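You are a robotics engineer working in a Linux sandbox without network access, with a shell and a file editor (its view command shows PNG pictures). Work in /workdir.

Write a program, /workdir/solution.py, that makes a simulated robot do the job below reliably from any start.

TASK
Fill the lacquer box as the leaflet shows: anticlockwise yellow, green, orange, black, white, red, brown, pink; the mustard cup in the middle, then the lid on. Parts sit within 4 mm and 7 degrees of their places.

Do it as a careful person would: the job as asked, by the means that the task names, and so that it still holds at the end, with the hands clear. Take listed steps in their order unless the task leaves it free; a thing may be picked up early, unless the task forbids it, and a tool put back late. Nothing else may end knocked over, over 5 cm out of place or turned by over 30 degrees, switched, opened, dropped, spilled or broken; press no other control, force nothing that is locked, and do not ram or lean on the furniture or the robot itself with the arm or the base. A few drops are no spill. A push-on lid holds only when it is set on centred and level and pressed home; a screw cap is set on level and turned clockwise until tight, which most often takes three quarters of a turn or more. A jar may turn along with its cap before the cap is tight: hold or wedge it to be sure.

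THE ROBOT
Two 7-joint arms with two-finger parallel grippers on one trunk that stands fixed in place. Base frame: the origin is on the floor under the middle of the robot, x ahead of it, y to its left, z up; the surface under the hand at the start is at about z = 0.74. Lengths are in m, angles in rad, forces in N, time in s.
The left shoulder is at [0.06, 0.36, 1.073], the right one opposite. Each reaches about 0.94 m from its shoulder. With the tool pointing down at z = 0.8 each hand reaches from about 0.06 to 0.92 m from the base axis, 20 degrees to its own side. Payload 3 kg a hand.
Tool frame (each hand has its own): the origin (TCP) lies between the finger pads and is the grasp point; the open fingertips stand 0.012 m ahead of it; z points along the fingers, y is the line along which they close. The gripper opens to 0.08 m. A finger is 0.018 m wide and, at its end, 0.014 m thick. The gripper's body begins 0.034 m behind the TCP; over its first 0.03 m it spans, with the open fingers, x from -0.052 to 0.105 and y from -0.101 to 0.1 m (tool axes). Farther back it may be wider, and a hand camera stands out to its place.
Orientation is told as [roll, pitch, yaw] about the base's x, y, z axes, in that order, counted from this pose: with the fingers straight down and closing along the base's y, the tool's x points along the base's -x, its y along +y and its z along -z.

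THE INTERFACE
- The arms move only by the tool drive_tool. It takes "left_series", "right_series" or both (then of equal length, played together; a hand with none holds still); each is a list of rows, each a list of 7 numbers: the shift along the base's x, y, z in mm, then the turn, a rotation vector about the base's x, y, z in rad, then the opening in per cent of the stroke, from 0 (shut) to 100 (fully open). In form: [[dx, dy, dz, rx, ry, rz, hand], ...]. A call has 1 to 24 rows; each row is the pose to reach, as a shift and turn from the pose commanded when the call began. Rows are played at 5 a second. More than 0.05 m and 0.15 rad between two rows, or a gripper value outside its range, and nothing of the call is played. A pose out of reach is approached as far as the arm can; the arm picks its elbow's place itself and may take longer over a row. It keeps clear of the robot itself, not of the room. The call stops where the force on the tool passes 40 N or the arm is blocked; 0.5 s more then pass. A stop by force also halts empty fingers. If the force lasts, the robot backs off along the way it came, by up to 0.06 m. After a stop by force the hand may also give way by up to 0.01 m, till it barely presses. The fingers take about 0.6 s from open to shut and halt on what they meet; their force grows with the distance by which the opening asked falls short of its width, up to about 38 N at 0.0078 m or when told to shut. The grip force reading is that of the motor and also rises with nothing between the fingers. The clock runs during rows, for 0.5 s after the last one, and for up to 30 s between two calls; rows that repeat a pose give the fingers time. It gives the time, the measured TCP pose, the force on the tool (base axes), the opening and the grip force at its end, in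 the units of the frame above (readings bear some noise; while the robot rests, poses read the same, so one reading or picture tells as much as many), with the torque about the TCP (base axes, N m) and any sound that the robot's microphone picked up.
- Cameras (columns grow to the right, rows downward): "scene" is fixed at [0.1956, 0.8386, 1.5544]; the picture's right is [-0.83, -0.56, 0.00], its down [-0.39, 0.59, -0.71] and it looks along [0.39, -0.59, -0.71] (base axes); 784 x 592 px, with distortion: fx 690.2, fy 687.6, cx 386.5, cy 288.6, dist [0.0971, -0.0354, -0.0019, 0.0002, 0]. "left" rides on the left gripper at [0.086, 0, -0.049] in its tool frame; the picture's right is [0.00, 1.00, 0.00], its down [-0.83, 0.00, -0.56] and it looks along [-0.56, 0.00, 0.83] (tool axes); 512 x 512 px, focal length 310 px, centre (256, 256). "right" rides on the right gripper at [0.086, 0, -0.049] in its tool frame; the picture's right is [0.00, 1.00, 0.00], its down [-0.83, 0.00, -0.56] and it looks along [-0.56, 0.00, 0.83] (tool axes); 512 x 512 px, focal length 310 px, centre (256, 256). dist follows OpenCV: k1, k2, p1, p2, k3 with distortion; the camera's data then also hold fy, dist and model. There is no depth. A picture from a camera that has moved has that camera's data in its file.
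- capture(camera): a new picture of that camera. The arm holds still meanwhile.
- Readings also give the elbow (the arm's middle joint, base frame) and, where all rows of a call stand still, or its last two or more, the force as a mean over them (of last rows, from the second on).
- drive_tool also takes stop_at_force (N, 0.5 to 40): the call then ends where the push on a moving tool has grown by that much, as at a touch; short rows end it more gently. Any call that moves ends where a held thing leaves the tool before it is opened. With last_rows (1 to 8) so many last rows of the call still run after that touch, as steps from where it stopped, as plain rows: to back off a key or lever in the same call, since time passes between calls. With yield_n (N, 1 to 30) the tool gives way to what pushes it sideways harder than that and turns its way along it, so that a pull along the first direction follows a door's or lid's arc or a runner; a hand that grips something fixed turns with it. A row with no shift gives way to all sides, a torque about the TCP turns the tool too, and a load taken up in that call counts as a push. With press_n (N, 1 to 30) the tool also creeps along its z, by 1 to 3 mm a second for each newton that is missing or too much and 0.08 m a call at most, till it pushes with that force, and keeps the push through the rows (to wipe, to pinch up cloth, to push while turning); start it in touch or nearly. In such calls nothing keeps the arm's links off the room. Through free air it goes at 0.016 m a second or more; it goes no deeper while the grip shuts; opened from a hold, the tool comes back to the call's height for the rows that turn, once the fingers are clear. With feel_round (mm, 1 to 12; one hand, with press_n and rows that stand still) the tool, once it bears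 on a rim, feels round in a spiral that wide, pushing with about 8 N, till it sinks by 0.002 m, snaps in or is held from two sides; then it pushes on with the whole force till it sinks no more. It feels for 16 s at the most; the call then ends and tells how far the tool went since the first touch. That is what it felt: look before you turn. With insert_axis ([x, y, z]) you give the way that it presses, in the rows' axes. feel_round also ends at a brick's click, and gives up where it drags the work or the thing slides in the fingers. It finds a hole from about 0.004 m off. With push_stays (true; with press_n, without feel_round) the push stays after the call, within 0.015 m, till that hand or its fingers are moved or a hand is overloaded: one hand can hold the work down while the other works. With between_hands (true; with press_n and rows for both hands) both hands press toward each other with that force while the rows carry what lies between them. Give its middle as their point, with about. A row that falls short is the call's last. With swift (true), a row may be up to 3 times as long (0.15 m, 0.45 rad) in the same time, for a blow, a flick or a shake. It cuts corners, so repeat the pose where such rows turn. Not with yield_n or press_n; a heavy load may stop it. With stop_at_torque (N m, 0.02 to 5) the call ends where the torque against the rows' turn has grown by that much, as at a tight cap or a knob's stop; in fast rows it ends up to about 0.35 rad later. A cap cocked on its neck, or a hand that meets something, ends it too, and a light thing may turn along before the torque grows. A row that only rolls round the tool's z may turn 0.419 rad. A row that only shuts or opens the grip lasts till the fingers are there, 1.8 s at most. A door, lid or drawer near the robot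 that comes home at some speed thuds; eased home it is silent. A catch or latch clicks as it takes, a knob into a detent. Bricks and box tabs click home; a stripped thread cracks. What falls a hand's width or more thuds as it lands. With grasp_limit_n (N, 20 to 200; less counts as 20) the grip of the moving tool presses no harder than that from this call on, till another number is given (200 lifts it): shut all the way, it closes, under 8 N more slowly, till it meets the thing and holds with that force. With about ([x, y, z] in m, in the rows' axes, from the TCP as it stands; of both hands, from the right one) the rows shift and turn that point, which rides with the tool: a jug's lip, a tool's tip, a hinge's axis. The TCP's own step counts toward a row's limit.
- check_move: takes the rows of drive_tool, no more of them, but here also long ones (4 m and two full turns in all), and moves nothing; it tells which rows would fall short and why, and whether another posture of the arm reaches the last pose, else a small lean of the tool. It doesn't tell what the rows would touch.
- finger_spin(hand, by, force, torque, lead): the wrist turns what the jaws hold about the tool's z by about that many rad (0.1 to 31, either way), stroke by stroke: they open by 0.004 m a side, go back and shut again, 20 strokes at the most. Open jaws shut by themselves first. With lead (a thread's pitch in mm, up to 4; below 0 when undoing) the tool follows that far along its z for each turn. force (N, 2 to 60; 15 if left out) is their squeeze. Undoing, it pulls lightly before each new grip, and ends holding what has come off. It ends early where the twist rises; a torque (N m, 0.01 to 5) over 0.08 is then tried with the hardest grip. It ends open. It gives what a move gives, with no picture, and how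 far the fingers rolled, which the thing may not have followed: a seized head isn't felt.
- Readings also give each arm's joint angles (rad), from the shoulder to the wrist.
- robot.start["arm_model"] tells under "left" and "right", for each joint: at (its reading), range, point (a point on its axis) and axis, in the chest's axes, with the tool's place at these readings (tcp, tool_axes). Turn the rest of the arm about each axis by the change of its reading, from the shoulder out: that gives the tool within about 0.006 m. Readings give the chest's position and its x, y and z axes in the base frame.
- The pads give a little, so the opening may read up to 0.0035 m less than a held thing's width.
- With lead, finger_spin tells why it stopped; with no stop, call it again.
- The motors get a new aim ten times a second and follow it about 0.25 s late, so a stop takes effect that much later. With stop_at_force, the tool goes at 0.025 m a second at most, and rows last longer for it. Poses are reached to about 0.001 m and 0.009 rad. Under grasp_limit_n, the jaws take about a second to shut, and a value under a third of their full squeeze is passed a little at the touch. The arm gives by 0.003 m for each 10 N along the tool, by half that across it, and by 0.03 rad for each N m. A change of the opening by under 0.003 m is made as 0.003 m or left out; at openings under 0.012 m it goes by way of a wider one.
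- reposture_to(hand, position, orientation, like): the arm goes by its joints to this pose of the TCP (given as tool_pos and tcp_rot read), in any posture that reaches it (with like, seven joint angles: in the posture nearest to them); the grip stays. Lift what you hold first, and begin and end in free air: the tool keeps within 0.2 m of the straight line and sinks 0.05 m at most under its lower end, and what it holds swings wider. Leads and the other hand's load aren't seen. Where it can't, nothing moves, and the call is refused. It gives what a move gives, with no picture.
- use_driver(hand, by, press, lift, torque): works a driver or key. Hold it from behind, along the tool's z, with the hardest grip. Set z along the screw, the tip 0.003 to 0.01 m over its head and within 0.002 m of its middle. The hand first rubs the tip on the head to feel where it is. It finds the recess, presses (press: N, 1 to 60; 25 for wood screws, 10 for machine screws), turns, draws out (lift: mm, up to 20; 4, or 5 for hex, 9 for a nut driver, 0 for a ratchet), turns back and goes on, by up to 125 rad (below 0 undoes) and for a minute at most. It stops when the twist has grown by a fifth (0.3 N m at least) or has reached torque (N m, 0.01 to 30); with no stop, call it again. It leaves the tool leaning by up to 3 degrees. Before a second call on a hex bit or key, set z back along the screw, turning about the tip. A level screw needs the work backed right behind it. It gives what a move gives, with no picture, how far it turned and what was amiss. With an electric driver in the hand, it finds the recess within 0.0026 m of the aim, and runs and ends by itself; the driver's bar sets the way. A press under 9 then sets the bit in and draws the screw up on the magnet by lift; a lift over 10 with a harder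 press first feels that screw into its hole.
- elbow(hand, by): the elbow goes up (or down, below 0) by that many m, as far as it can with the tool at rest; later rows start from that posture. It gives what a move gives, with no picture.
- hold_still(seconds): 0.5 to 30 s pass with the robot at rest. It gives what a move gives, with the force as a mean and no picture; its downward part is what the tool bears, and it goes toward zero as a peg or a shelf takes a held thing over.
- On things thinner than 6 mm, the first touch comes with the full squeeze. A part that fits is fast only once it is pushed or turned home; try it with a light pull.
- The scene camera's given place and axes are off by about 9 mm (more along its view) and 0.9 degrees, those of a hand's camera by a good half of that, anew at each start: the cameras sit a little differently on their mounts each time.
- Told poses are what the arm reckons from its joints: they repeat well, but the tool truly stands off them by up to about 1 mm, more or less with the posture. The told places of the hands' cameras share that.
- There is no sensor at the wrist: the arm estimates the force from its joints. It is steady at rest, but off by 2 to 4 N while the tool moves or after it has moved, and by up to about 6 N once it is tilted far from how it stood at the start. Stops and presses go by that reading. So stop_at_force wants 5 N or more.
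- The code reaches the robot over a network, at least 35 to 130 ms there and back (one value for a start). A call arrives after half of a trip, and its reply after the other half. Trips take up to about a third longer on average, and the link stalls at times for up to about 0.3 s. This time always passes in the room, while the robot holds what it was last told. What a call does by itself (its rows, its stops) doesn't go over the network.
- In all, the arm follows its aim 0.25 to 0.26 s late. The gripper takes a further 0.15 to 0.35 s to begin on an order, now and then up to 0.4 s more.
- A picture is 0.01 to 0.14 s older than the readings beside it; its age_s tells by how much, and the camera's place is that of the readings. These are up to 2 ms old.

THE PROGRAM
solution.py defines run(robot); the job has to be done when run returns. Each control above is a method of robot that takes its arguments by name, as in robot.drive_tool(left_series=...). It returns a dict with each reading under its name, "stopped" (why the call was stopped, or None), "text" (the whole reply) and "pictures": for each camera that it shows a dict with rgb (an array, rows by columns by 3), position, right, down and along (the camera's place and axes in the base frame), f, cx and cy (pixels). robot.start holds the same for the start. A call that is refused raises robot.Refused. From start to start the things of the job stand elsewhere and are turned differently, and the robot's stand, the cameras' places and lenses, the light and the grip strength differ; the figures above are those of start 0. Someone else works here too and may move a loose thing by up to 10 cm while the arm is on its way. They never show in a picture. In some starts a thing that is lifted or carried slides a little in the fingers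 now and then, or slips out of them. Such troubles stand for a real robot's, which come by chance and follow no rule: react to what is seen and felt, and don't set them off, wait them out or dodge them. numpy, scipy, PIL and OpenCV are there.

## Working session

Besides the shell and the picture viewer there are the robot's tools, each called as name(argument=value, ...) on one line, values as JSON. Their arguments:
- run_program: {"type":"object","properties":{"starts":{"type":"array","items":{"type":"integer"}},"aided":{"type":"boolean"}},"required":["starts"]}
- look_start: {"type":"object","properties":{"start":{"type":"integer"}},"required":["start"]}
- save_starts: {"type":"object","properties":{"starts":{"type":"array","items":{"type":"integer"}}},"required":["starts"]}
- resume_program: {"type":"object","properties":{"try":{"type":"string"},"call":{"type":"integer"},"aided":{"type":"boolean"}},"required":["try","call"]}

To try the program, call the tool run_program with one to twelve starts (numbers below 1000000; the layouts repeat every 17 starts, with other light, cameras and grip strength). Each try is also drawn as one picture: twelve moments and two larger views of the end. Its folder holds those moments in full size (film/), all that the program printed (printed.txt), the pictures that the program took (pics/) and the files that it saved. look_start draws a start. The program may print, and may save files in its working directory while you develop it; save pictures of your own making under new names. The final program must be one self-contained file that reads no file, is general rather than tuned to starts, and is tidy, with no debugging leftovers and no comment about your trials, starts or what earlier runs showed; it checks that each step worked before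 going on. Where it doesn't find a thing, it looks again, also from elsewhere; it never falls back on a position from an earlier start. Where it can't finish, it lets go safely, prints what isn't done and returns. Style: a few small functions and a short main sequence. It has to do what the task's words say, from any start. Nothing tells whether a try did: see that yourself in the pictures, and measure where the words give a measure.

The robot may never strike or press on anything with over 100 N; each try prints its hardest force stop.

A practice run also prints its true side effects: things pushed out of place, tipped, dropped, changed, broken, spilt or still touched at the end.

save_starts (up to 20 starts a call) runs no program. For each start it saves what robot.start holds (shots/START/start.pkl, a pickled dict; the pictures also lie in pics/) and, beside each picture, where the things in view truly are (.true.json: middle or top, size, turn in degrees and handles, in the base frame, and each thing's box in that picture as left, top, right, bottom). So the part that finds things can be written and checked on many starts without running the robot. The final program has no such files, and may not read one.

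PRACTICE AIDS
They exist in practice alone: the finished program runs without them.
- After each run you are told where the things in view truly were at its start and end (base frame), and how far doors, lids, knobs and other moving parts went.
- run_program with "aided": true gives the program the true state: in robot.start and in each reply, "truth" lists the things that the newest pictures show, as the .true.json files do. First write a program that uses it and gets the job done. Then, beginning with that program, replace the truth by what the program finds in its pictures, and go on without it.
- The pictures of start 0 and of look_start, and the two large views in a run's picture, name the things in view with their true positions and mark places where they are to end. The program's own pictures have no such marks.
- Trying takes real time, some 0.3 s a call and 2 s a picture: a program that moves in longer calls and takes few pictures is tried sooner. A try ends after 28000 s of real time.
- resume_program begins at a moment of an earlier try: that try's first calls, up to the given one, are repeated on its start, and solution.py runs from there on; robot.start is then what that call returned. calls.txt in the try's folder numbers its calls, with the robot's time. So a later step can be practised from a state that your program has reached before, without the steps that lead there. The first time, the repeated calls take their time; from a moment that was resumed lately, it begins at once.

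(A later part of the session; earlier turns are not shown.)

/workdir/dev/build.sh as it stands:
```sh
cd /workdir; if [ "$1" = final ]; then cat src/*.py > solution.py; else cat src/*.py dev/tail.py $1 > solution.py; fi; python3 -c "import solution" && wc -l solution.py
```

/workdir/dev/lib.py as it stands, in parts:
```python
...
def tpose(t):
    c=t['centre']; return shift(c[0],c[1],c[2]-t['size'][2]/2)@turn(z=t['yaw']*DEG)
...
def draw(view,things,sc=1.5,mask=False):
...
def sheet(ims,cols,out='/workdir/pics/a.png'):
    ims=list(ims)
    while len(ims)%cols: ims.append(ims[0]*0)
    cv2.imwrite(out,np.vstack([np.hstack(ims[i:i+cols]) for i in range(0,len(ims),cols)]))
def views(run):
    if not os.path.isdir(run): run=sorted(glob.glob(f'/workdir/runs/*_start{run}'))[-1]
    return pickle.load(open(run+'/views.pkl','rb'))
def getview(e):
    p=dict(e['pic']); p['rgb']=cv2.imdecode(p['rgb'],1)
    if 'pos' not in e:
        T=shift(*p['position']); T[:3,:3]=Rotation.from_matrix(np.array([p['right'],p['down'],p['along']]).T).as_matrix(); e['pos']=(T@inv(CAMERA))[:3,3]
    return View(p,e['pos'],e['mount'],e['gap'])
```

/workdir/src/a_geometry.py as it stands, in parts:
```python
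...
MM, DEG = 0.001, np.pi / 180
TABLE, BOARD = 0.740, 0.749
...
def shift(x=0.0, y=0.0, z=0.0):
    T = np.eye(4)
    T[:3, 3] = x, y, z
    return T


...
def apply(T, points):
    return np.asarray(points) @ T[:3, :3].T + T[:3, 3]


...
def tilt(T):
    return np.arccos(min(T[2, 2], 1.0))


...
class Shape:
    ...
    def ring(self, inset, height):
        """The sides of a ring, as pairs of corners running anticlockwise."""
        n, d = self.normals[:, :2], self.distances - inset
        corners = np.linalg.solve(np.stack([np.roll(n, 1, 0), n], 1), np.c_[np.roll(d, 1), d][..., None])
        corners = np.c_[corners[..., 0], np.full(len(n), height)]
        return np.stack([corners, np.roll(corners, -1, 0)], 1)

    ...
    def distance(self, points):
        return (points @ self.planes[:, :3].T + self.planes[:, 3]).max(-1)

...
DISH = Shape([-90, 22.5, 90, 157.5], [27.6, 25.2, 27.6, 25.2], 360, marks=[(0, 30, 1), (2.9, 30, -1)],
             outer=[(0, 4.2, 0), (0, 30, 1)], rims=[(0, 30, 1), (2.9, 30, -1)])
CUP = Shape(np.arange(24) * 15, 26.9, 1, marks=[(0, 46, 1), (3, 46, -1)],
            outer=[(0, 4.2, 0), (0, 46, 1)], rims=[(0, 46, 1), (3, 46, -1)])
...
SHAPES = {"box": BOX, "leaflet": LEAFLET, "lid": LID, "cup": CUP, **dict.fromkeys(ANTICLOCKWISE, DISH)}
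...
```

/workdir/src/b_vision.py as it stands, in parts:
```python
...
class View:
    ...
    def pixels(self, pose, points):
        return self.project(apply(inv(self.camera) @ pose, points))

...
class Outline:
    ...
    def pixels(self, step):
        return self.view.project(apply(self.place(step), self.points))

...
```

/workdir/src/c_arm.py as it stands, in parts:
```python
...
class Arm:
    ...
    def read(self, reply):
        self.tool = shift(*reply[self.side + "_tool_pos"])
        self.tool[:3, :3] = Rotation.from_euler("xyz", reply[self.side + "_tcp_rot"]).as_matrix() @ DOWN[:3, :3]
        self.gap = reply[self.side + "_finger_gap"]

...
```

run_program(starts=[7,12,14,13], aided=true)

```text
start 7: the program ran to its end; ended at 186 s after 95 calls; force stops 0; side effects: none; picture: runs/010_start7/film.png
truly, at the start (base frame, m): egg yolk dish middle [0.668, -0.161, 0.764], turned 88.0 degrees; cucumber dish middle [0.751, -0.266, 0.764], turned 125.0 degrees; carrot dish middle [0.538, -0.147, 0.764], turned 0.0 degrees; mushroom dish middle [0.772, -0.06, 0.764], turned 0.0 degrees; radish dish middle [0.488, -0.043, 0.764], turned 61.0 degrees; red pepper dish middle [0.662, -0.267, 0.764], turned 85.0 degrees; beef dish middle [0.538, -0.234, 0.764], turned 0.0 degrees; shrimp dish middle [0.772, -0.147, 0.764], turned 0.0 degrees; mustard cup middle [0.627, -0.062, 0.772], turned -27.0 degrees; lacquer lid middle [0.655, 0.39, 0.788], turned -90.0 degrees; lacquer box middle [0.655, 0.125, 0.761], turned -90.0 degrees; beige platter board middle [0.655, 0.115, 0.744], turned -90.0 degrees; platter leaflet middle [0.928, 0.115, 0.873], turned -90.0 degrees
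truly, at the end (base frame, m): egg yolk dish middle [0.582, 0.124, 0.774], turned -90.0 degrees; cucumber dish middle [0.751, -0.266, 0.764], turned 125.0 degrees; carrot dish middle [0.655, 0.051, 0.774], turned 1.0 degrees; mushroom dish middle [0.772, -0.06, 0.764], turned 0.0 degrees; radish dish middle [0.571, 0.009, 0.774], turned 138.0 degrees; red pepper dish middle [0.662, -0.267, 0.764], turned 85.0 degrees; beef dish middle [0.538, -0.234, 0.764], turned 0.0 degrees; shrimp dish middle [0.772, -0.147, 0.764], turned 0.0 degrees; mustard cup middle [0.627, -0.062, 0.772], turned -27.0 degrees; lacquer lid middle [0.655, 0.39, 0.788], turned -90.0 degrees; blue shorts middle [0.62, 0.641, 0.777], its own corners (two of the hem, then the upper outer ends) [[0.609, 0.596, 0.745], [0.739, 0.605, 0.745], [0.738, 0.709, 0.75], [0.59, 0.735, 0.746]], the middle of its top edge [0.695, 0.662, 0.745], 18% lying open; washing basket middle [0.64, 0.648, 0.78], turned 0.0 degrees
truly, parts that move: hall end sliding door slides from 660 (shut) to 0 (open) mm: 0 at the start, 0 to 0 on the way, 0 at the end
tumbled; not in place: white, brown, green, black, red, pink, cup, lid
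cpu 20 events: []
drops [90]

start 12: the program ran to its end; ended at 674 s after 336 calls; force stops 0; side effects: none; picture: runs/010_start12/film.png
truly, at the start (base frame, m): egg yolk dish middle [0.705, -0.047, 0.764], turned 0.0 degrees; cucumber dish middle [0.834, -0.167, 0.764], turned 154.0 degrees; carrot dish middle [0.588, -0.047, 0.764], turned 0.0 degrees; mushroom dish middle [0.822, 0.04, 0.764], turned 0.0 degrees; radish dish middle [0.588, 0.04, 0.764], turned 0.0 degrees; red pepper dish middle [0.705, -0.134, 0.764], turned 0.0 degrees; beef dish middle [0.509, -0.132, 0.759], turned 98.0 degrees; shrimp dish middle [0.822, -0.047, 0.764], turned 0.0 degrees; mustard cup middle [0.679, 0.043, 0.772], turned 64.0 degrees; lacquer lid middle [0.705, 0.49, 0.788], turned -90.0 degrees; lacquer box middle [0.705, 0.225, 0.761], turned -90.0 degrees; beige platter board middle [0.705, 0.215, 0.744], turned -90.0 degrees; platter leaflet middle [0.978, 0.215, 0.873], turned -90.0 degrees
truly, at the end (base frame, m): egg yolk dish middle [0.633, 0.225, 0.774], turned -90.0 degrees; cucumber dish middle [0.654, 0.173, 0.774], turned -45.0 degrees; red pepper dish middle [0.726, 0.09, 0.774], turned 162.0 degrees; shrimp dish middle [0.822, -0.047, 0.764], turned 0.0 degrees; mustard cup middle [0.679, 0.042, 0.772], turned 64.0 degrees; lacquer lid middle [0.705, 0.49, 0.788], turned -90.0 degrees; lacquer box middle [0.705, 0.225, 0.761], turned -90.0 degrees; blue shorts middle [0.67, 0.741, 0.777], its own corners (two of the hem, then the upper outer ends) [[0.659, 0.696, 0.745], [0.789, 0.705, 0.745], [0.788, 0.809, 0.75], [0.64, 0.835, 0.746]], the middle of its top edge [0.745, 0.762, 0.745], 18% lying open; beige platter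 board middle [0.705, 0.215, 0.744], turned -90.0 degrees
truly, parts that move: hall end sliding door slides from 660 (shut) to 0 (open) mm: 0 at the start, 0 to 0 on the way, 0 at the end
tumbled; not in place: red, pink, cup, lid
cpu 103 events: ['v20 not held orange gap 0.0 q0.32 s0.16 v0.56', 'deliver orange', 'approach orange', 'v39 not held brown gap 0.0 q0.14 s0.04 v0.69', 'deliver brown', 'v45 not held brown gap 0.0 q0.25 s0.05 v0.66']
drops [0, 0, 0, 0, 33, 0, 90]

start 14: the program ran to its end; ended at 332 s after 179 calls; force stops 0; side effects: none; picture: runs/010_start14/film.png
truly, at the start (base frame, m): egg yolk dish middle [0.655, -0.147, 0.764], turned 0.0 degrees; cucumber dish middle [0.772, -0.234, 0.764], turned 0.0 degrees; carrot dish middle [0.538, -0.147, 0.764], turned 0.0 degrees; mushroom dish middle [0.772, -0.06, 0.764], turned 0.0 degrees; radish dish middle [0.48, -0.06, 0.763], turned -142.0 degrees; red pepper dish middle [0.603, -0.273, 0.764], turned 143.0 degrees; beef dish middle [0.469, -0.249, 0.761], turned -81.0 degrees; shrimp dish middle [0.811, -0.144, 0.764], turned -166.0 degrees; mustard cup middle [0.663, -0.05, 0.772], turned 158.0 degrees; lacquer lid middle [0.655, 0.39, 0.788], turned -90.0 degrees; lacquer box middle [0.655, 0.125, 0.761], turned -90.0 degrees; beige platter board middle [0.655, 0.115, 0.744], turned -90.0 degrees; platter leaflet middle [0.928, 0.115, 0.873], turned -90.0 degrees
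truly, at the end (base frame, m): egg yolk dish middle [0.583, 0.124, 0.774], turned -90.0 degrees; cucumber dish middle [0.772, -0.234, 0.764], turned 0.0 degrees; carrot dish middle [0.655, 0.052, 0.774], turned 0.0 degrees; mushroom dish middle [0.772, -0.06, 0.764], turned 0.0 degrees; radish dish middle [0.711, 0.09, 0.796], turned 104.0 degrees; red pepper dish middle [0.603, -0.273, 0.764], turned 143.0 degrees; beef dish middle [0.469, -0.249, 0.761], turned -81.0 degrees; shrimp dish middle [0.811, -0.144, 0.764], turned -166.0 degrees; mustard cup middle [0.663, -0.05, 0.772], turned 158.0 degrees; lacquer lid middle [0.655, 0.39, 0.788], turned -90.0 degrees; blue shorts middle [0.619, 0.642, 0.777], its own corners (two of the hem, then the upper outer ends) [[0.609, 0.596, 0.745], [0.739, 0.605, 0.745], [0.737, 0.71, 0.75], [0.589, 0.735, 0.746]], the middle of its top edge [0.695, 0.662, 0.745], 18% lying open; washing basket middle [0.64, 0.648, 0.78], turned 0.0 degrees
truly, parts that move: hall end sliding door slides from 660 (shut) to 0 (open) mm: 0 at the start, 0 to 0 on the way, 0 at the end
tumbled; not in place: white, brown, green, black, red, pink, cup, lid
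cpu 37 events: ['v24 not held orange gap 0.0 q0.19 s0.08 v0.62', 'deliver orange', 'v30 not held orange gap 0.0 q0.40 s0.14 v0.64', 'deliver orange', 'v36 not held orange gap 0.0 q0.38 s0.16 v0.61', 'deliver orange']
drops [0, 0, 0, 0, 0, 80]

start 13: the program ran to its end; ended at 171 s after 85 calls; force stops 1, the hardest at 40 N; side effects: none; picture: runs/010_start13/film.png
truly, at the start (base frame, m): egg yolk dish middle [0.63, -0.189, 0.764], turned -113.0 degrees; cucumber dish middle [0.827, -0.066, 0.764], turned -102.0 degrees; carrot dish middle [0.418, -0.075, 0.755], turned 151.0 degrees; mushroom dish middle [0.772, 0.04, 0.764], turned 0.0 degrees; radish dish middle [0.514, 0.034, 0.764], turned -87.0 degrees; red pepper dish middle [0.748, -0.213, 0.76], turned -179.0 degrees; beef dish middle [0.538, -0.134, 0.764], turned 0.0 degrees; shrimp dish middle [0.655, -0.047, 0.764], turned -82.0 degrees; mustard cup middle [0.653, 0.054, 0.772], turned 28.0 degrees; lacquer lid middle [0.637, 0.498, 0.788], turned 171.0 degrees; lacquer box middle [0.655, 0.225, 0.761], turned -90.0 degrees; beige platter board middle [0.655, 0.215, 0.744], turned -90.0 degrees; platter leaflet middle [0.928, 0.215, 0.873], turned -90.0 degrees
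truly, at the end (base frame, m): egg yolk dish middle [0.583, 0.224, 0.774], turned -89.0 degrees; cucumber dish middle [0.827, -0.066, 0.764], turned -102.0 degrees; carrot dish middle [0.571, 0.103, 0.774], turned -21.0 degrees; radish dish middle [0.514, 0.034, 0.764], turned -87.0 degrees; red pepper dish middle [0.748, -0.213, 0.76], turned -179.0 degrees; beef dish middle [0.538, -0.134, 0.764], turned 0.0 degrees; shrimp dish middle [0.655, -0.047, 0.764], turned -82.0 degrees; lacquer lid middle [0.637, 0.498, 0.788], turned 171.0 degrees; lacquer box middle [0.655, 0.225, 0.761], turned -90.0 degrees; beige platter board middle [0.655, 0.215, 0.744], turned -90.0 degrees; blue shorts middle [0.62, 0.741, 0.777], its own corners (two of the hem, then the upper outer ends) [[0.609, 0.696, 0.745], [0.739, 0.705, 0.745], [0.738, 0.809, 0.75], [0.59, 0.835, 0.746]], the middle of its top edge [0.695, 0.762, 0.745], 18% lying open; washing basket middle [0.64, 0.748, 0.78], turned 0.0 degrees
truly, parts that move: hall end sliding door slides from 660 (shut) to 0 (open) mm: 0 at the start, 0 to 0 on the way, 0 at the end
tumbled; not in place: orange, white, brown, green, black, red, pink, cup, lid
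cpu 24 events: ['approach orange']
drops [90]
```

```bash
cd /workdir && for s in 7 12 14 13; do echo == $s; grep -n "DROP\|hover z\|call " runs/010_start$s/log.txt | cut -c1-170 | grep -v "force on the tool changed"; done; sed -n '18,60p' runs/010_start13/log.txt | cut -c1-200
```

```text
== 7
30:[38 78s]   hover z 60
40:[53 107s]   hover z 36
53:[66 127s]   hover z 60
64:[81 151s]   hover z 53
65:[81 151s] DROP white ([0.571, 0.009, 0.774], 138.0, 90) from box [ -84. -116.]
== 12
30:[39 86s]   hover z 60
43:[52 108s]   call left ['stopped in row 5 (left hand): the held thing left the tool; the commanded pose is now the measured one'] F [-1.0, -0.8, 0.1]
45:[53 110s]   hover z 60
69:[79 168s]   hover z 60
80:[92 190s]   hover z 60
90:[105 211s]   call left ['stopped in row 4 (left hand): the held thing left the tool; the commanded pose is now the measured one'] F [-0.4, 0.0, 1.3]
92:[107 214s]   hover z 57
93:[107 214s] DROP brown ([0.501, -0.137, 0.755], 96.0, 0) from box [-204. -362.]
106:[125 250s]   hover z 56
107:[125 250s] DROP brown ([0.687, 0.251, 0.786], 171.0, 0) from box [-18.  26.]
120:[141 274s]   hover z 51
121:[141 274s] DROP brown ([0.706, 0.297, 0.774], -180.0, 0) from box [ 1. 72.]
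132:[154 297s]   hover z 44
141:[169 330s]   hover z 56
153:[184 358s]   hover z 52
154:[184 358s] DROP black ([0.804, 0.076, 0.764], 12.0, 0) from box [  98. -149.]
169:[200 384s]   hover z 52
170:[200 384s] DROP black ([0.783, 0.116, 0.775], 28.0, 33) from box [  77. -109.]
184:[218 419s]   hover z 78
185:[218 419s] DROP black ([0.692, 0.133, 0.804], -38.0, 0) from box [-14. -92.]
236:[301 617s]   hover z 52
247:[317 648s]   hover z 59
248:[317 648s] DROP red ([0.726, 0.09, 0.774], 162.0, 90) from box [  21. -135.]
249:[325 666s]   call right [] F [-0.1, 0.1, 0.6]
250:[326 667s]   call right [] F [2.2, -0.9, 1.1]
== 14
32:[47 101s]   hover z 60
45:[62 127s]   hover z 60
46:[62 127s] DROP orange ([0.567, -0.096, 0.764], 0.0, 0) from box [ -88. -220.]
61:[80 161s]   hover z 55
62:[80 161s] DROP orange ([0.588, -0.06, 0.764], 1.0, 0) from box [ -67. -184.]
77:[98 196s]   hover z 60
78:[98 196s] DROP orange ([0.595, -0.048, 0.764], 1.0, 0) from box [ -60. -172.]
92:[114 227s]   hover z 55
103:[129 252s]   hover z 57
104:[129 252s] DROP white ([0.502, -0.047, 0.764], -151.0, 0) from box [-153. -172.]
117:[147 286s]   hover z 52
118:[147 286s] DROP white ([0.644, 0.065, 0.804], 131.0, 0) from box [-11. -60.]
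130:[161 306s]   hover z 51
131:[161 306s] DROP white ([0.711, 0.09, 0.796], 104.0, 80) from box [ 56. -35.]
132:[169 324s]   call right [] F [0.8, 1.2, 0.2]
133:[170 325s]   call right [] F [-0.1, 0.4, 1.5]
== 13
31:[45 98s]   hover z 60
50:[69 146s]   hover z 45
51:[69 146s] DROP orange ([0.555, 0.093, 0.774], -33.0, 90) from box [-100. -132.]
52:[70 147s]   call left ['stopped in row 2 (left hand): the held thing left the tool; the commanded pose is now the measured one'] F [2.0, -0.7, -0.3]
54:[72 153s]   call right ['stops so far: 1, the hardest at 40 N', 'stopped in row 14 (right hand): the force on the tool passed its limit at 40 N (the readings are from 
57:[76 160s]   call right ['stops so far: 1, the hardest at 40 N'] F [0.2, -1.5, 1.0]
59:[78 163s]   call right ['stops so far: 1, the hardest at 40 N'] F [-0.4, -1.2, 2.0]
61:[80 164s]   call right ['stops so far: 1, the hardest at 40 N'] F [-0.4, -0.3, 1.1]
62:[81 165s]   call right ['stops so far: 1, the hardest at 40 N'] F [-0.1, -0.2, 2.3]
[30 63s]  v11 discover 0 left: ['orange']
[30 63s]       found red (747.4,-209.4,745.1 y-178.9 t12.9) err(-0.7,0.2,-0.3 y0.1 t13)
[30 63s]       found yellow (629.6,-189.3,749.5 y-113.0 t0.3) err(-0.4,-0.3,0.5 y0.0 t0)
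[32 67s]  v12 discover 0 left: ['orange']
[34 71s]  v13 discover 0 left: ['orange']
[36 76s]  v14 discover 0 left: []
[36 76s]       found orange (417.7,-75.1,740.0 y151.3 t0.2) err(-0.3,-0.0,0.0 y0.3 t0)
[36 76s] PLAN yellow left cost 0.0 grip (0.0,0.0,30.0 y0.0 t0.0) open 0.072 spot False
[39 86s]   v15 refresh yellow True q0.95 s0.70 v1.00 (630.3,-188.3,748.9 y-112.8 t0.2) err(0.3,0.7,-0.1 y0.2 t0) 
[39 86s]   v15 refresh brown True q1.00 s0.80 v0.88 (538.3,-133.4,748.5 y0.2 t0.1) err(0.3,0.6,-0.5 y0.2 t0) 
[39 86s]   v15 refresh red True q0.99 s0.75 v0.64 (747.2,-207.1,746.3 y-178.6 t13.5) err(-0.8,2.4,0.9 y0.4 t13) 
[41 88s]   v16 refresh yellow True q0.96 s0.76 v1.00 (630.5,-188.3,748.5 y-112.9 t0.1) err(0.5,0.7,-0.5 y0.1 t0) 
[44 94s]   v17 held yellow q0.66 s0.43 v0.70 gap 0.0545 change (0.2,-0.1,-0.6 y0.4 t0.1) at (630.1,-188.2,747.9 y-112.7 t0.2) err(0.1,0.8,-1.1 y0.3 t0)
[45 98s]   hover z 60
[46 98s]   v18 held yellow q0.95 s0.68 v0.73 gap 0.0545 change (0.0,-0.0,-2.4 y-0.5 t0.4) at (581.8,225.0,806.4 y-90.6 t0.3) err(-0.1,1.0,-0.6 y-0.6 t0)
[46 98s]   v18 refresh box True q0.88 s0.65 v0.52 (654.9,225.2,748.0 y0.2 t0.1) err(-0.1,0.2,-1.0 y0.2 t0) 
[47 102s]   lowered (-0.3,0.9,0.3 y0.2 t0.3)
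[50 105s]   v19 refresh yellow True q0.96 s0.52 v0.89 (583.1,225.9,759.7 y-89.3 t0.1) err(0.1,1.9,0.7 y-0.3 t0) 
[50 105s] END yellow seated True (-0.9,0.9,1.7 y0.5 t0.1)
[50 105s] PLAN orange left cost 0.0 grip (0.0,0.0,30.0 y180.0 t0.0) open 0.072 spot False
[52 109s]   v20 refresh orange True q0.96 s0.61 v1.00 (418.2,-74.0,739.5 y151.4 t0.1) err(0.1,1.0,-0.5 y0.4 t0) 
[54 111s]   v21 refresh orange False q0.11 s0.06 v1.00 (414.9,-69.9,740.4 y152.2 t0.0) err(4.9,-62.9,0.4 y-0.8 t0) MISSING
[54 111s] EVENT approach orange
[54 111s] END orange seated False (-237.6,-225.9,-18.6 y151.2 t0.2)
[57 119s]  v22 discover 0 left: []
[57 119s]       found orange (408.2,-0.7,739.9 y153.5 t0.1) err(-0.8,0.4,-0.1 y0.5 t0)
[57 119s] PLAN orange left cost 0.0 grip (0.0,0.0,30.0 y0.0 t0.0) open 0.072 spot False
[61 130s]   v23 refresh orange True q0.95 s0.67 v1.00 (409.3,0.5,740.0 y153.6 t0.0) err(0.3,1.5,-0.0 y0.6 t0) 
[61 130s]   v23 refresh white True q1.00 s0.77 v0.65 (514.2,35.0,748.5 y-87.1 t0.6) err(0.2,0.9,-0.5 y-0.1 t0) 
[63 132s]   v24 refresh orange True q0.93 s0.68 v1.00 (409.2,0.2,739.6 y153.5 t0.1) err(0.2,1.1,-0.4 y0.5 t0) 
[66 138s]   v25 held orange q0.86 s0.60 v0.68 gap 0.0545 change (-0.1,-0.1,-0.2 y0.0 t0.2) at (409.1,0.3,739.4 y153.5 t0.1) err(0.1,0.3,-0.6 y0.5 t0)
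[69 146s]   move left False {} off (-113.8,-71.9,4.8 y-95.9 t0.5) F [-0.9, -1.4, 11.9]
[69 146s]   hover z 45
[69 146s] DROP orange ([0.555, 0.093, 0.774], -33.0, 90) from box [-100. -132.]
[70 147s]   call left ['stopped in row 2 (left hand): the held thing left the tool; the commanded pose is now the measured one'] F [2.0, -0.7, -0.3]
[71 148s]   move left False {} off (121.0,-367.9,-139.5 y-95.7 t0.0) F [1.8, -0.6, 0.2]
[72 153s]   call right ['stops so far: 1, the hardest at 40 N', 'stopped in row 14 (right hand): the force on the tool passed its limit at 40 N (the readings are from after th'] F [-0.9, -2.6, 1.3]
[73 154s]   move right False {} off (-53.0,-136.6,14.6 y0.3 t5.4) F [-0.3, -1.3, 0.5]
[75 158s]   move left False {} off (3.5,11.9,-2.5 y1.6 t2.0) F [2.2, -2.2, -0.6]
[76 160s]   call right ['stops so far: 1, the hardest at 40 N'] F [0.2, -1.5, 1.0]
[76 160s]   move right False {} off (-28.8,-28.2,1.6 y-12.5 t3.8) F [0.2, -1.5, 1.0]
[78 163s]   call right ['stops so far: 1, the hardest at 40 N'] F [-0.4, -1.2, 2.0]
[78 163s]   move right False {} off (10.3,-7.3,1.4 y24.1 t2.2) F [-0.4, -1.2, 2.0]
```

```bash
cd /workdir && python3 - <<'EOF'
exec(open('dev/lib.py').read())
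ims=[]
for s in 7,12,14,13:
    Vs=views(f'runs/010_start{s}')
    for e in Vs[-4:]:
        ims.append(draw(getview(e),[],0.9))
sheet(ims,4)
EOF
```

```text
(no output)
```

View /workdir/pics/a.png

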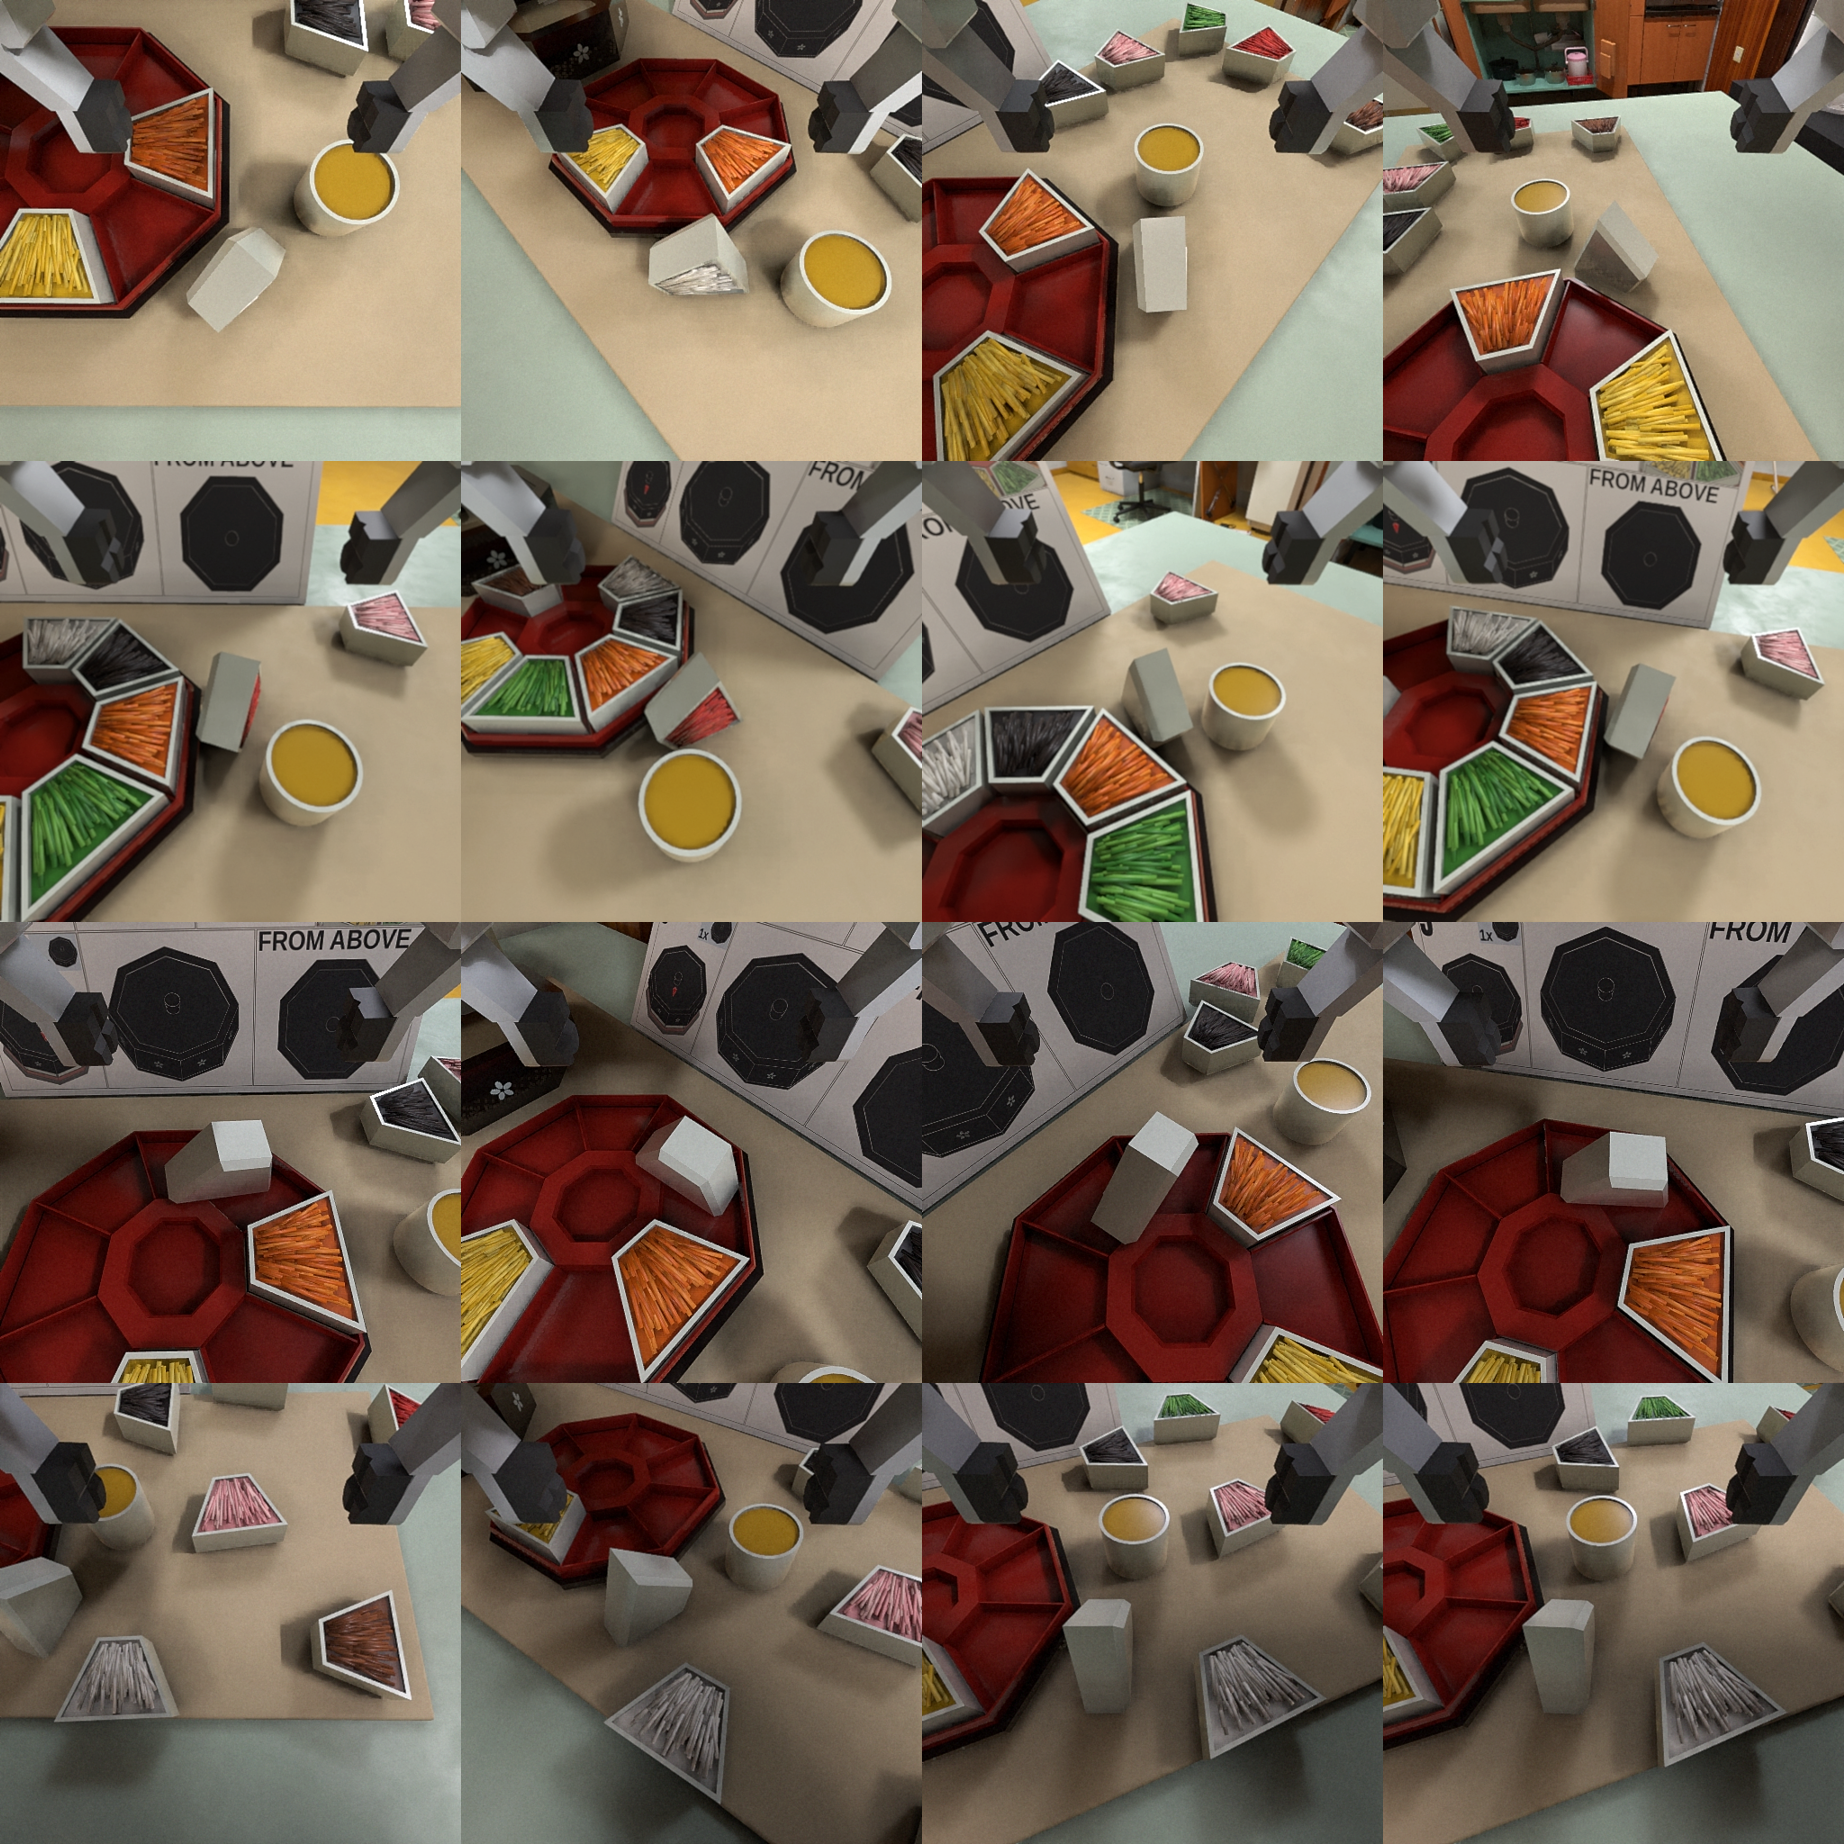

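```bash
cd /workdir
python3 - <<'EOF'
exec(open('dev/lib.py').read())
ims=[]
for s in 7,12,14,13:
    Vs=views(f'runs/010_start{s}')
    for e in Vs[-4:-1]+Vs[-1:]:
        v=getview(e); im=cv2.GaussianBlur(v.image,(0,0),1.5)
        L=np.log(im+0.02); a=L[...,0]-L[...,2]; b=L[...,1]-(L[...,0]+L[...,2])/2
        out=np.dstack([0.5+b*8,0.5+0*a,0.5+a*3]).clip(0,1)
        out=np.dstack([(0.1+a*4).clip(0,1)]*3)
        ims.append(cv2.resize((out*255).astype(np.uint8),None,fx=.7,fy=.7)[::-1,::-1])
sheet(ims,4)
EOF
```

```text
(no output)
```

View /workdir/pics/a.png

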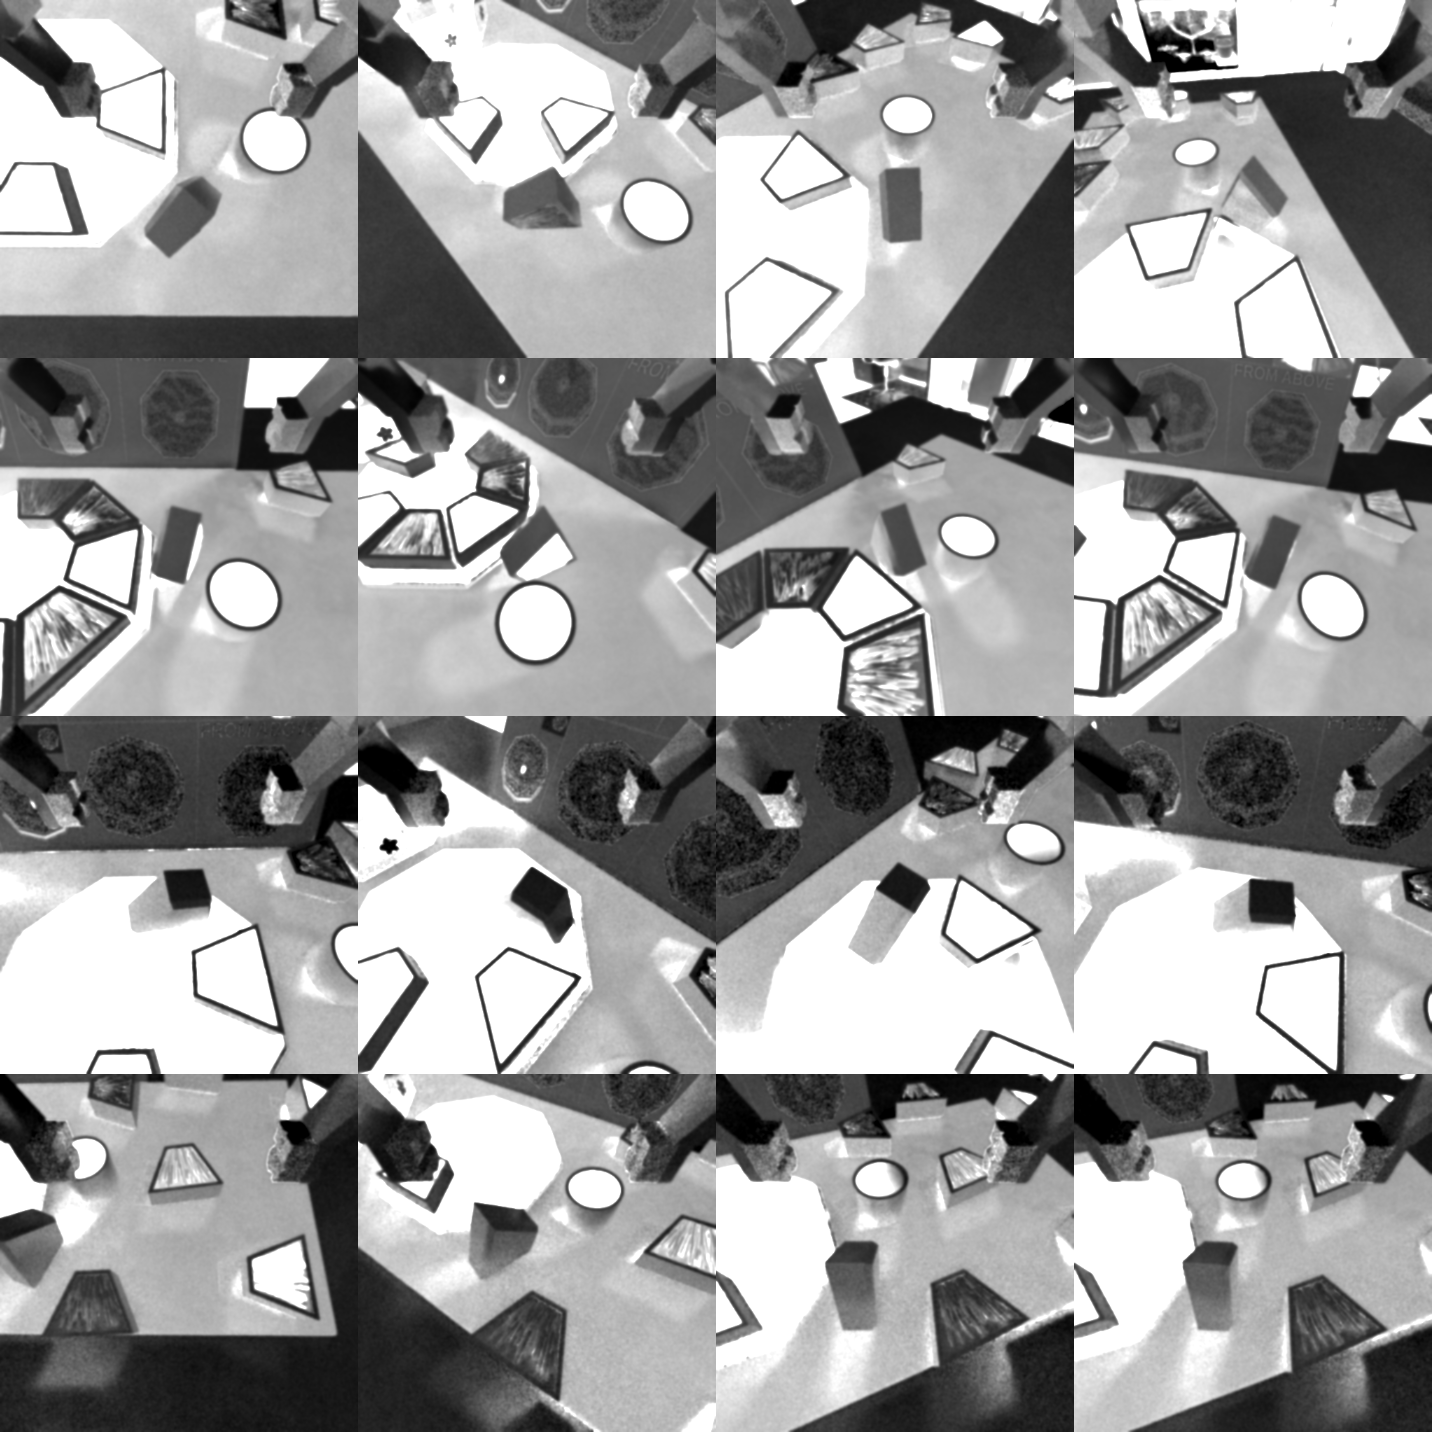

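```bash
cd /workdir && cat > dev/fall.py <<'EOF'
def evidence(view, others):
    """Nine maps: how clearly an edge runs through each pixel in each of eight directions, and what looks like food."""
    image = cv2.GaussianBlur(view.image, (0, 0), SG)
    gx, gy = (cv2.Sobel(image, -1, *axis, scale=1 / 8) for axis in ((1, 0), (0, 1)))
    u, v = np.meshgrid(*[np.arange(-6, 7)] * 2)
    maps = []
    for angle in np.arange(8) * np.pi / 8:
        c, s = float(np.cos(angle)), float(np.sin(angle))
        line = np.exp(-((u * c + v * s) / LL) ** 2 - (v * c - u * s) ** 2)
        maps.append(norm(cv2.filter2D(gy * c - gx * s, -1, line / line.sum()), axis=-1))
    maps = (maps / (cv2.dilate(np.max(maps, 0), np.ones((5, 5))) + NF * np.median(maps) + N0)) ** 2
    rough = cv2.medianBlur(norm([gx, gy], axis=(0, 3)), 5) / (image.mean(-1) + 0.1)
    food = np.tanh((rough / RG) ** 2 + (np.log((image.max(-1) + 0.05) / (image.min(-1) + 0.05)) / 0.4) ** 4)
    free = view.free.copy()
    for shape, pose in others:
        if shape in (DISH, CUP):
            corners = np.r_[shape.ring(-MM, 0)[:, 0], shape.ring(-MM, shape.height)[:, 0]]
            cv2.fillConvexPoly(free, cv2.convexHull(view.pixels(pose, corners).clip(-2000, 2000).astype(np.int32)), 0)
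    return maps.astype(np.float32), food, free


def support(view, maps, shape, poses):
    """For many poses of a prism at once, how well its edges and faces agree with a view's evidence."""
    n, seen = len(shape.normals), (inv(view.camera) @ poses).astype(np.float32)
    eye = -np.einsum("nij,ni->nj", seen[:, :3, :3], seen[:, :3, 3])
    facing = (eye @ shape.planes[:, :3].T + shape.planes[:, 3]) / norm(eye, axis=1, keepdims=True)
    side, top, bottom = facing[:, :n] > 0, facing[:, n:n + 1] > 0, facing[:, n + 1:] > 0
    upright = side | np.roll(side, 1, 1) if shape is DISH else side ^ np.roll(side, 1, 1)
    corners = np.r_[shape.ring(0, shape.height)[:, 0], shape.ring(MM, 0)[:, 0]]
    rays = (view.lens.astype(np.float32) @ seen[:, :3]).reshape(-1, 4) @ np.c_[corners, np.ones(2 * n)].T.astype(np.float32)
    rays = rays.reshape(len(poses), 3, -1)
    z = (rays[:, 0] + 1j * rays[:, 1]) / np.maximum(rays[:, 2], np.float32(MM))
    upper, lower = z[:, :n], z[:, n:]
    start, run = np.c_[upper, lower, upper], np.c_[np.roll(upper, -1, 1) - upper, np.roll(lower, -1, 1) - lower, lower - upper]

    def look_up(layer, z):
        return maps[layer, z.imag.clip(0, 511).astype(int), z.real.clip(0, 511).astype(int)]

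    direction = (np.angle(run) * (8 / np.pi) + 16.5).astype(int) % 8
    weight = np.c_[side | top, side | bottom, upright] * np.sqrt(np.abs(run))
    spots = (0.2, 0.5, 0.8) if shape is DISH else (0.5,)
    edges = sum(look_up(direction, start + t * run + (0.5 + 0.5j)) for t in spots) / len(spots)
    faces = [look_up(8, 0.5 * (ring + ring.mean(1, keepdims=True))).mean(1) for ring in (upper, lower)]
    return (edges * weight).sum(1) / weight.sum(1) + FW * (faces[0] * facing[:, n].clip(0, 0.4) - faces[1] * facing[:, n + 1].clip(0, 0.4))


def find_fallen(views, shape, spot, others, seed=0):
    random = np.random.default_rng(seed)
    count = COUNT * 4 // len(shape.normals)
    resting = np.array([Rotation.align_vectors([[0, 0, -1]], [down])[0].as_rotvec() for down in shape.planes[:, :3]])
    turns = Rotation.from_rotvec(np.outer(random.uniform(0, 2 * np.pi, count), [0, 0, 1])) * Rotation.from_rotvec(resting[random.integers(len(resting), size=count)])
    places = np.r_[spot, BOARD + 0.033] + random.uniform(-1, 1, (count, 3)) * [SPAN, SPAN, 0.025]
    found = [evidence(view, others) for view in views]
    for radius, count, scatter in FR:
        score = 0
        poses = np.tile(np.eye(4), (len(places), 1, 1))
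        poses[:, :3, :3], poses[:, :3, 3] = turns.as_matrix(), places
        poses = poses @ shift(z=-shape.height / 2)
        for view, (edges, food, free) in zip(views, found):
            maps = [cv2.GaussianBlur(cv2.dilate(edge, np.ones((2 * radius + 1,) * 2)), (0, 0), radius / 2 + 0.5) for edge in edges]
            maps = np.array([np.where(free, m - BGW * cv2.blur(m, (41, 41)), NEU) for m in maps] + [np.where(free, 2 * food - 1, 0)], np.float32)
            score = score + np.concatenate([support(view, maps, shape, part) for part in np.array_split(poses, len(poses) // 4000 + 1)])
        score = score / len(views) - (np.min([other.distance(apply(inv(pose), places)) for other, pose in others], 0) < 3 * MM)
        if not count:
            return poses[score.argmax()], score.max()
        best = np.resize(np.argsort(-score)[:count // KP], count)
        noise = random.normal(size=(count, 6)) * scatter * (np.arange(count) >= count // KP)[:, None]
        places, turns = places[best] + noise[:, :3] * MM, Rotation.from_rotvec(noise[:, 3:] * 0.033) * turns[best]

SG=1.0;LL=5;NF=2;N0=0.002;RG=0.03;FW=0.3;COUNT=200000;SPAN=0.15;BGW=0.7;NEU=0.1;KP=20
FR=[(6,40000,5),(5,20000,4),(4,10000,3),(3,10000,2),(2,6000,1.5),(1,4000,1),(1,2000,.5),(0,1000,.3),(0,0,0)]
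EOF
cat > dev/t9.py <<'EOF'
exec(open('dev/lib.py').read()); exec(open('dev/fall.py').read())
exec(sys.argv[1] if len(sys.argv)>1 else '')
cases=[('runs/010_start7','white',slice(-4,-1)),('runs/010_start12','red',slice(-4,-1)),('runs/010_start14','white',slice(-4,-1)),('runs/010_start13','orange',slice(-4,-1)),('runs/008_start1','black',slice(53,56))]
ims=[]
for d,name,sl in cases:
    Vs=views(d); E=Vs[sl]; vs=[getview(e) for e in E]
    T={}
    for e in Vs[:sl.stop]: T.update(e['truth'])
    others=[(SHAPES[n],tpose(t)) for n,t in T.items() if n not in (name,'leaflet')]
    t=T[name]
    for seed in range(2):
        t0=time.time(); P,sc=find_fallen(vs,SHAPES[name],np.array(t['centre'][:2])+[.05,.05],others,seed)
        print(d,round(sc,2),((apply(P,[0,0,.015])-t['centre'])*1e3).round(1),'tilt',round(tilt(P)/DEG),t.get('tilt'),'up',P[:3,2].round(2),'y',P[:3,1].round(2),t['yaw'],round(time.time()-t0,1))
    for v in vs:
        im=draw(v,[],1); 
        c=np.r_[DISH.ring(0,.03),DISH.ring(0,0)]; q=511-v.pixels(P,c)
        for k,(a,b) in enumerate(q): cv2.line(im,tuple((a*16).astype(int).tolist()),tuple((b*16).astype(int).tolist()),(0,0,255) if k<4 else (255,255,0),1,cv2.LINE_AA,4)
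        m=np.clip(q.mean((0,1)).astype(int),110,402); ims.append(cv2.resize(im[m[1]-110:m[1]+110,m[0]-110:m[0]+110],None,fx=1.3,fy=1.3))
sheet(ims,6)
EOF
python3 dev/t9.py
```

```text
runs/010_start7 0.41 [-0.6  0.5 -0.5] tilt 90 90 up [-0.66 -0.75 -0.  ] y [-0.7   0.61 -0.38] 138.0 3.3
runs/010_start7 0.4 [-0.9  1.1 -0.3] tilt 91 90 up [-0.68 -0.74 -0.02] y [-0.68  0.63 -0.36] 138.0 3.7
runs/010_start12 0.36 [-0.7 -0.2 -0.5] tilt 91 90 up [-0.31 -0.95 -0.01] y [-0.89  0.29 -0.35] 162.0 3.7
runs/010_start12 0.36 [-0.7 -0.2 -0.9] tilt 91 90 up [-0.31 -0.95 -0.02] y [-0.89  0.29 -0.35] 162.0 3.8
runs/010_start14 0.36 [144.9 -17.1 -42.6] tilt 135 80 up [ 0.62  0.33 -0.71] y [-0.08 -0.87 -0.48] 104.0 3.7
runs/010_start14 0.35 [140.9 -21.8 -34.9] tilt 138 80 up [ 0.66  0.04 -0.75] y [ 0.75 -0.01  0.66] 104.0 4.1
runs/010_start13 0.37 [-1.2  0.1  0.2] tilt 90 90 up [0.33 0.95 0.01] y [ 0.87 -0.3  -0.38] -21.0 4.1
runs/010_start13 0.37 [-1.1  0.8 -0.2] tilt 87 90 up [0.4  0.91 0.05] y [ 0.86 -0.35 -0.38] -21.0 3.4
runs/008_start1 0.35 [-1.  -1.8 -2.2] tilt 176 180 up [ 0.05  0.05 -1.  ] y [-0.13  0.99  0.05] -173.0 3.6
runs/008_start1 0.37 [-1.4 -1.6 -2.8] tilt 176 180 up [ 0.04  0.05 -1.  ] y [-0.12  0.99  0.04] -173.0 3.7
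```

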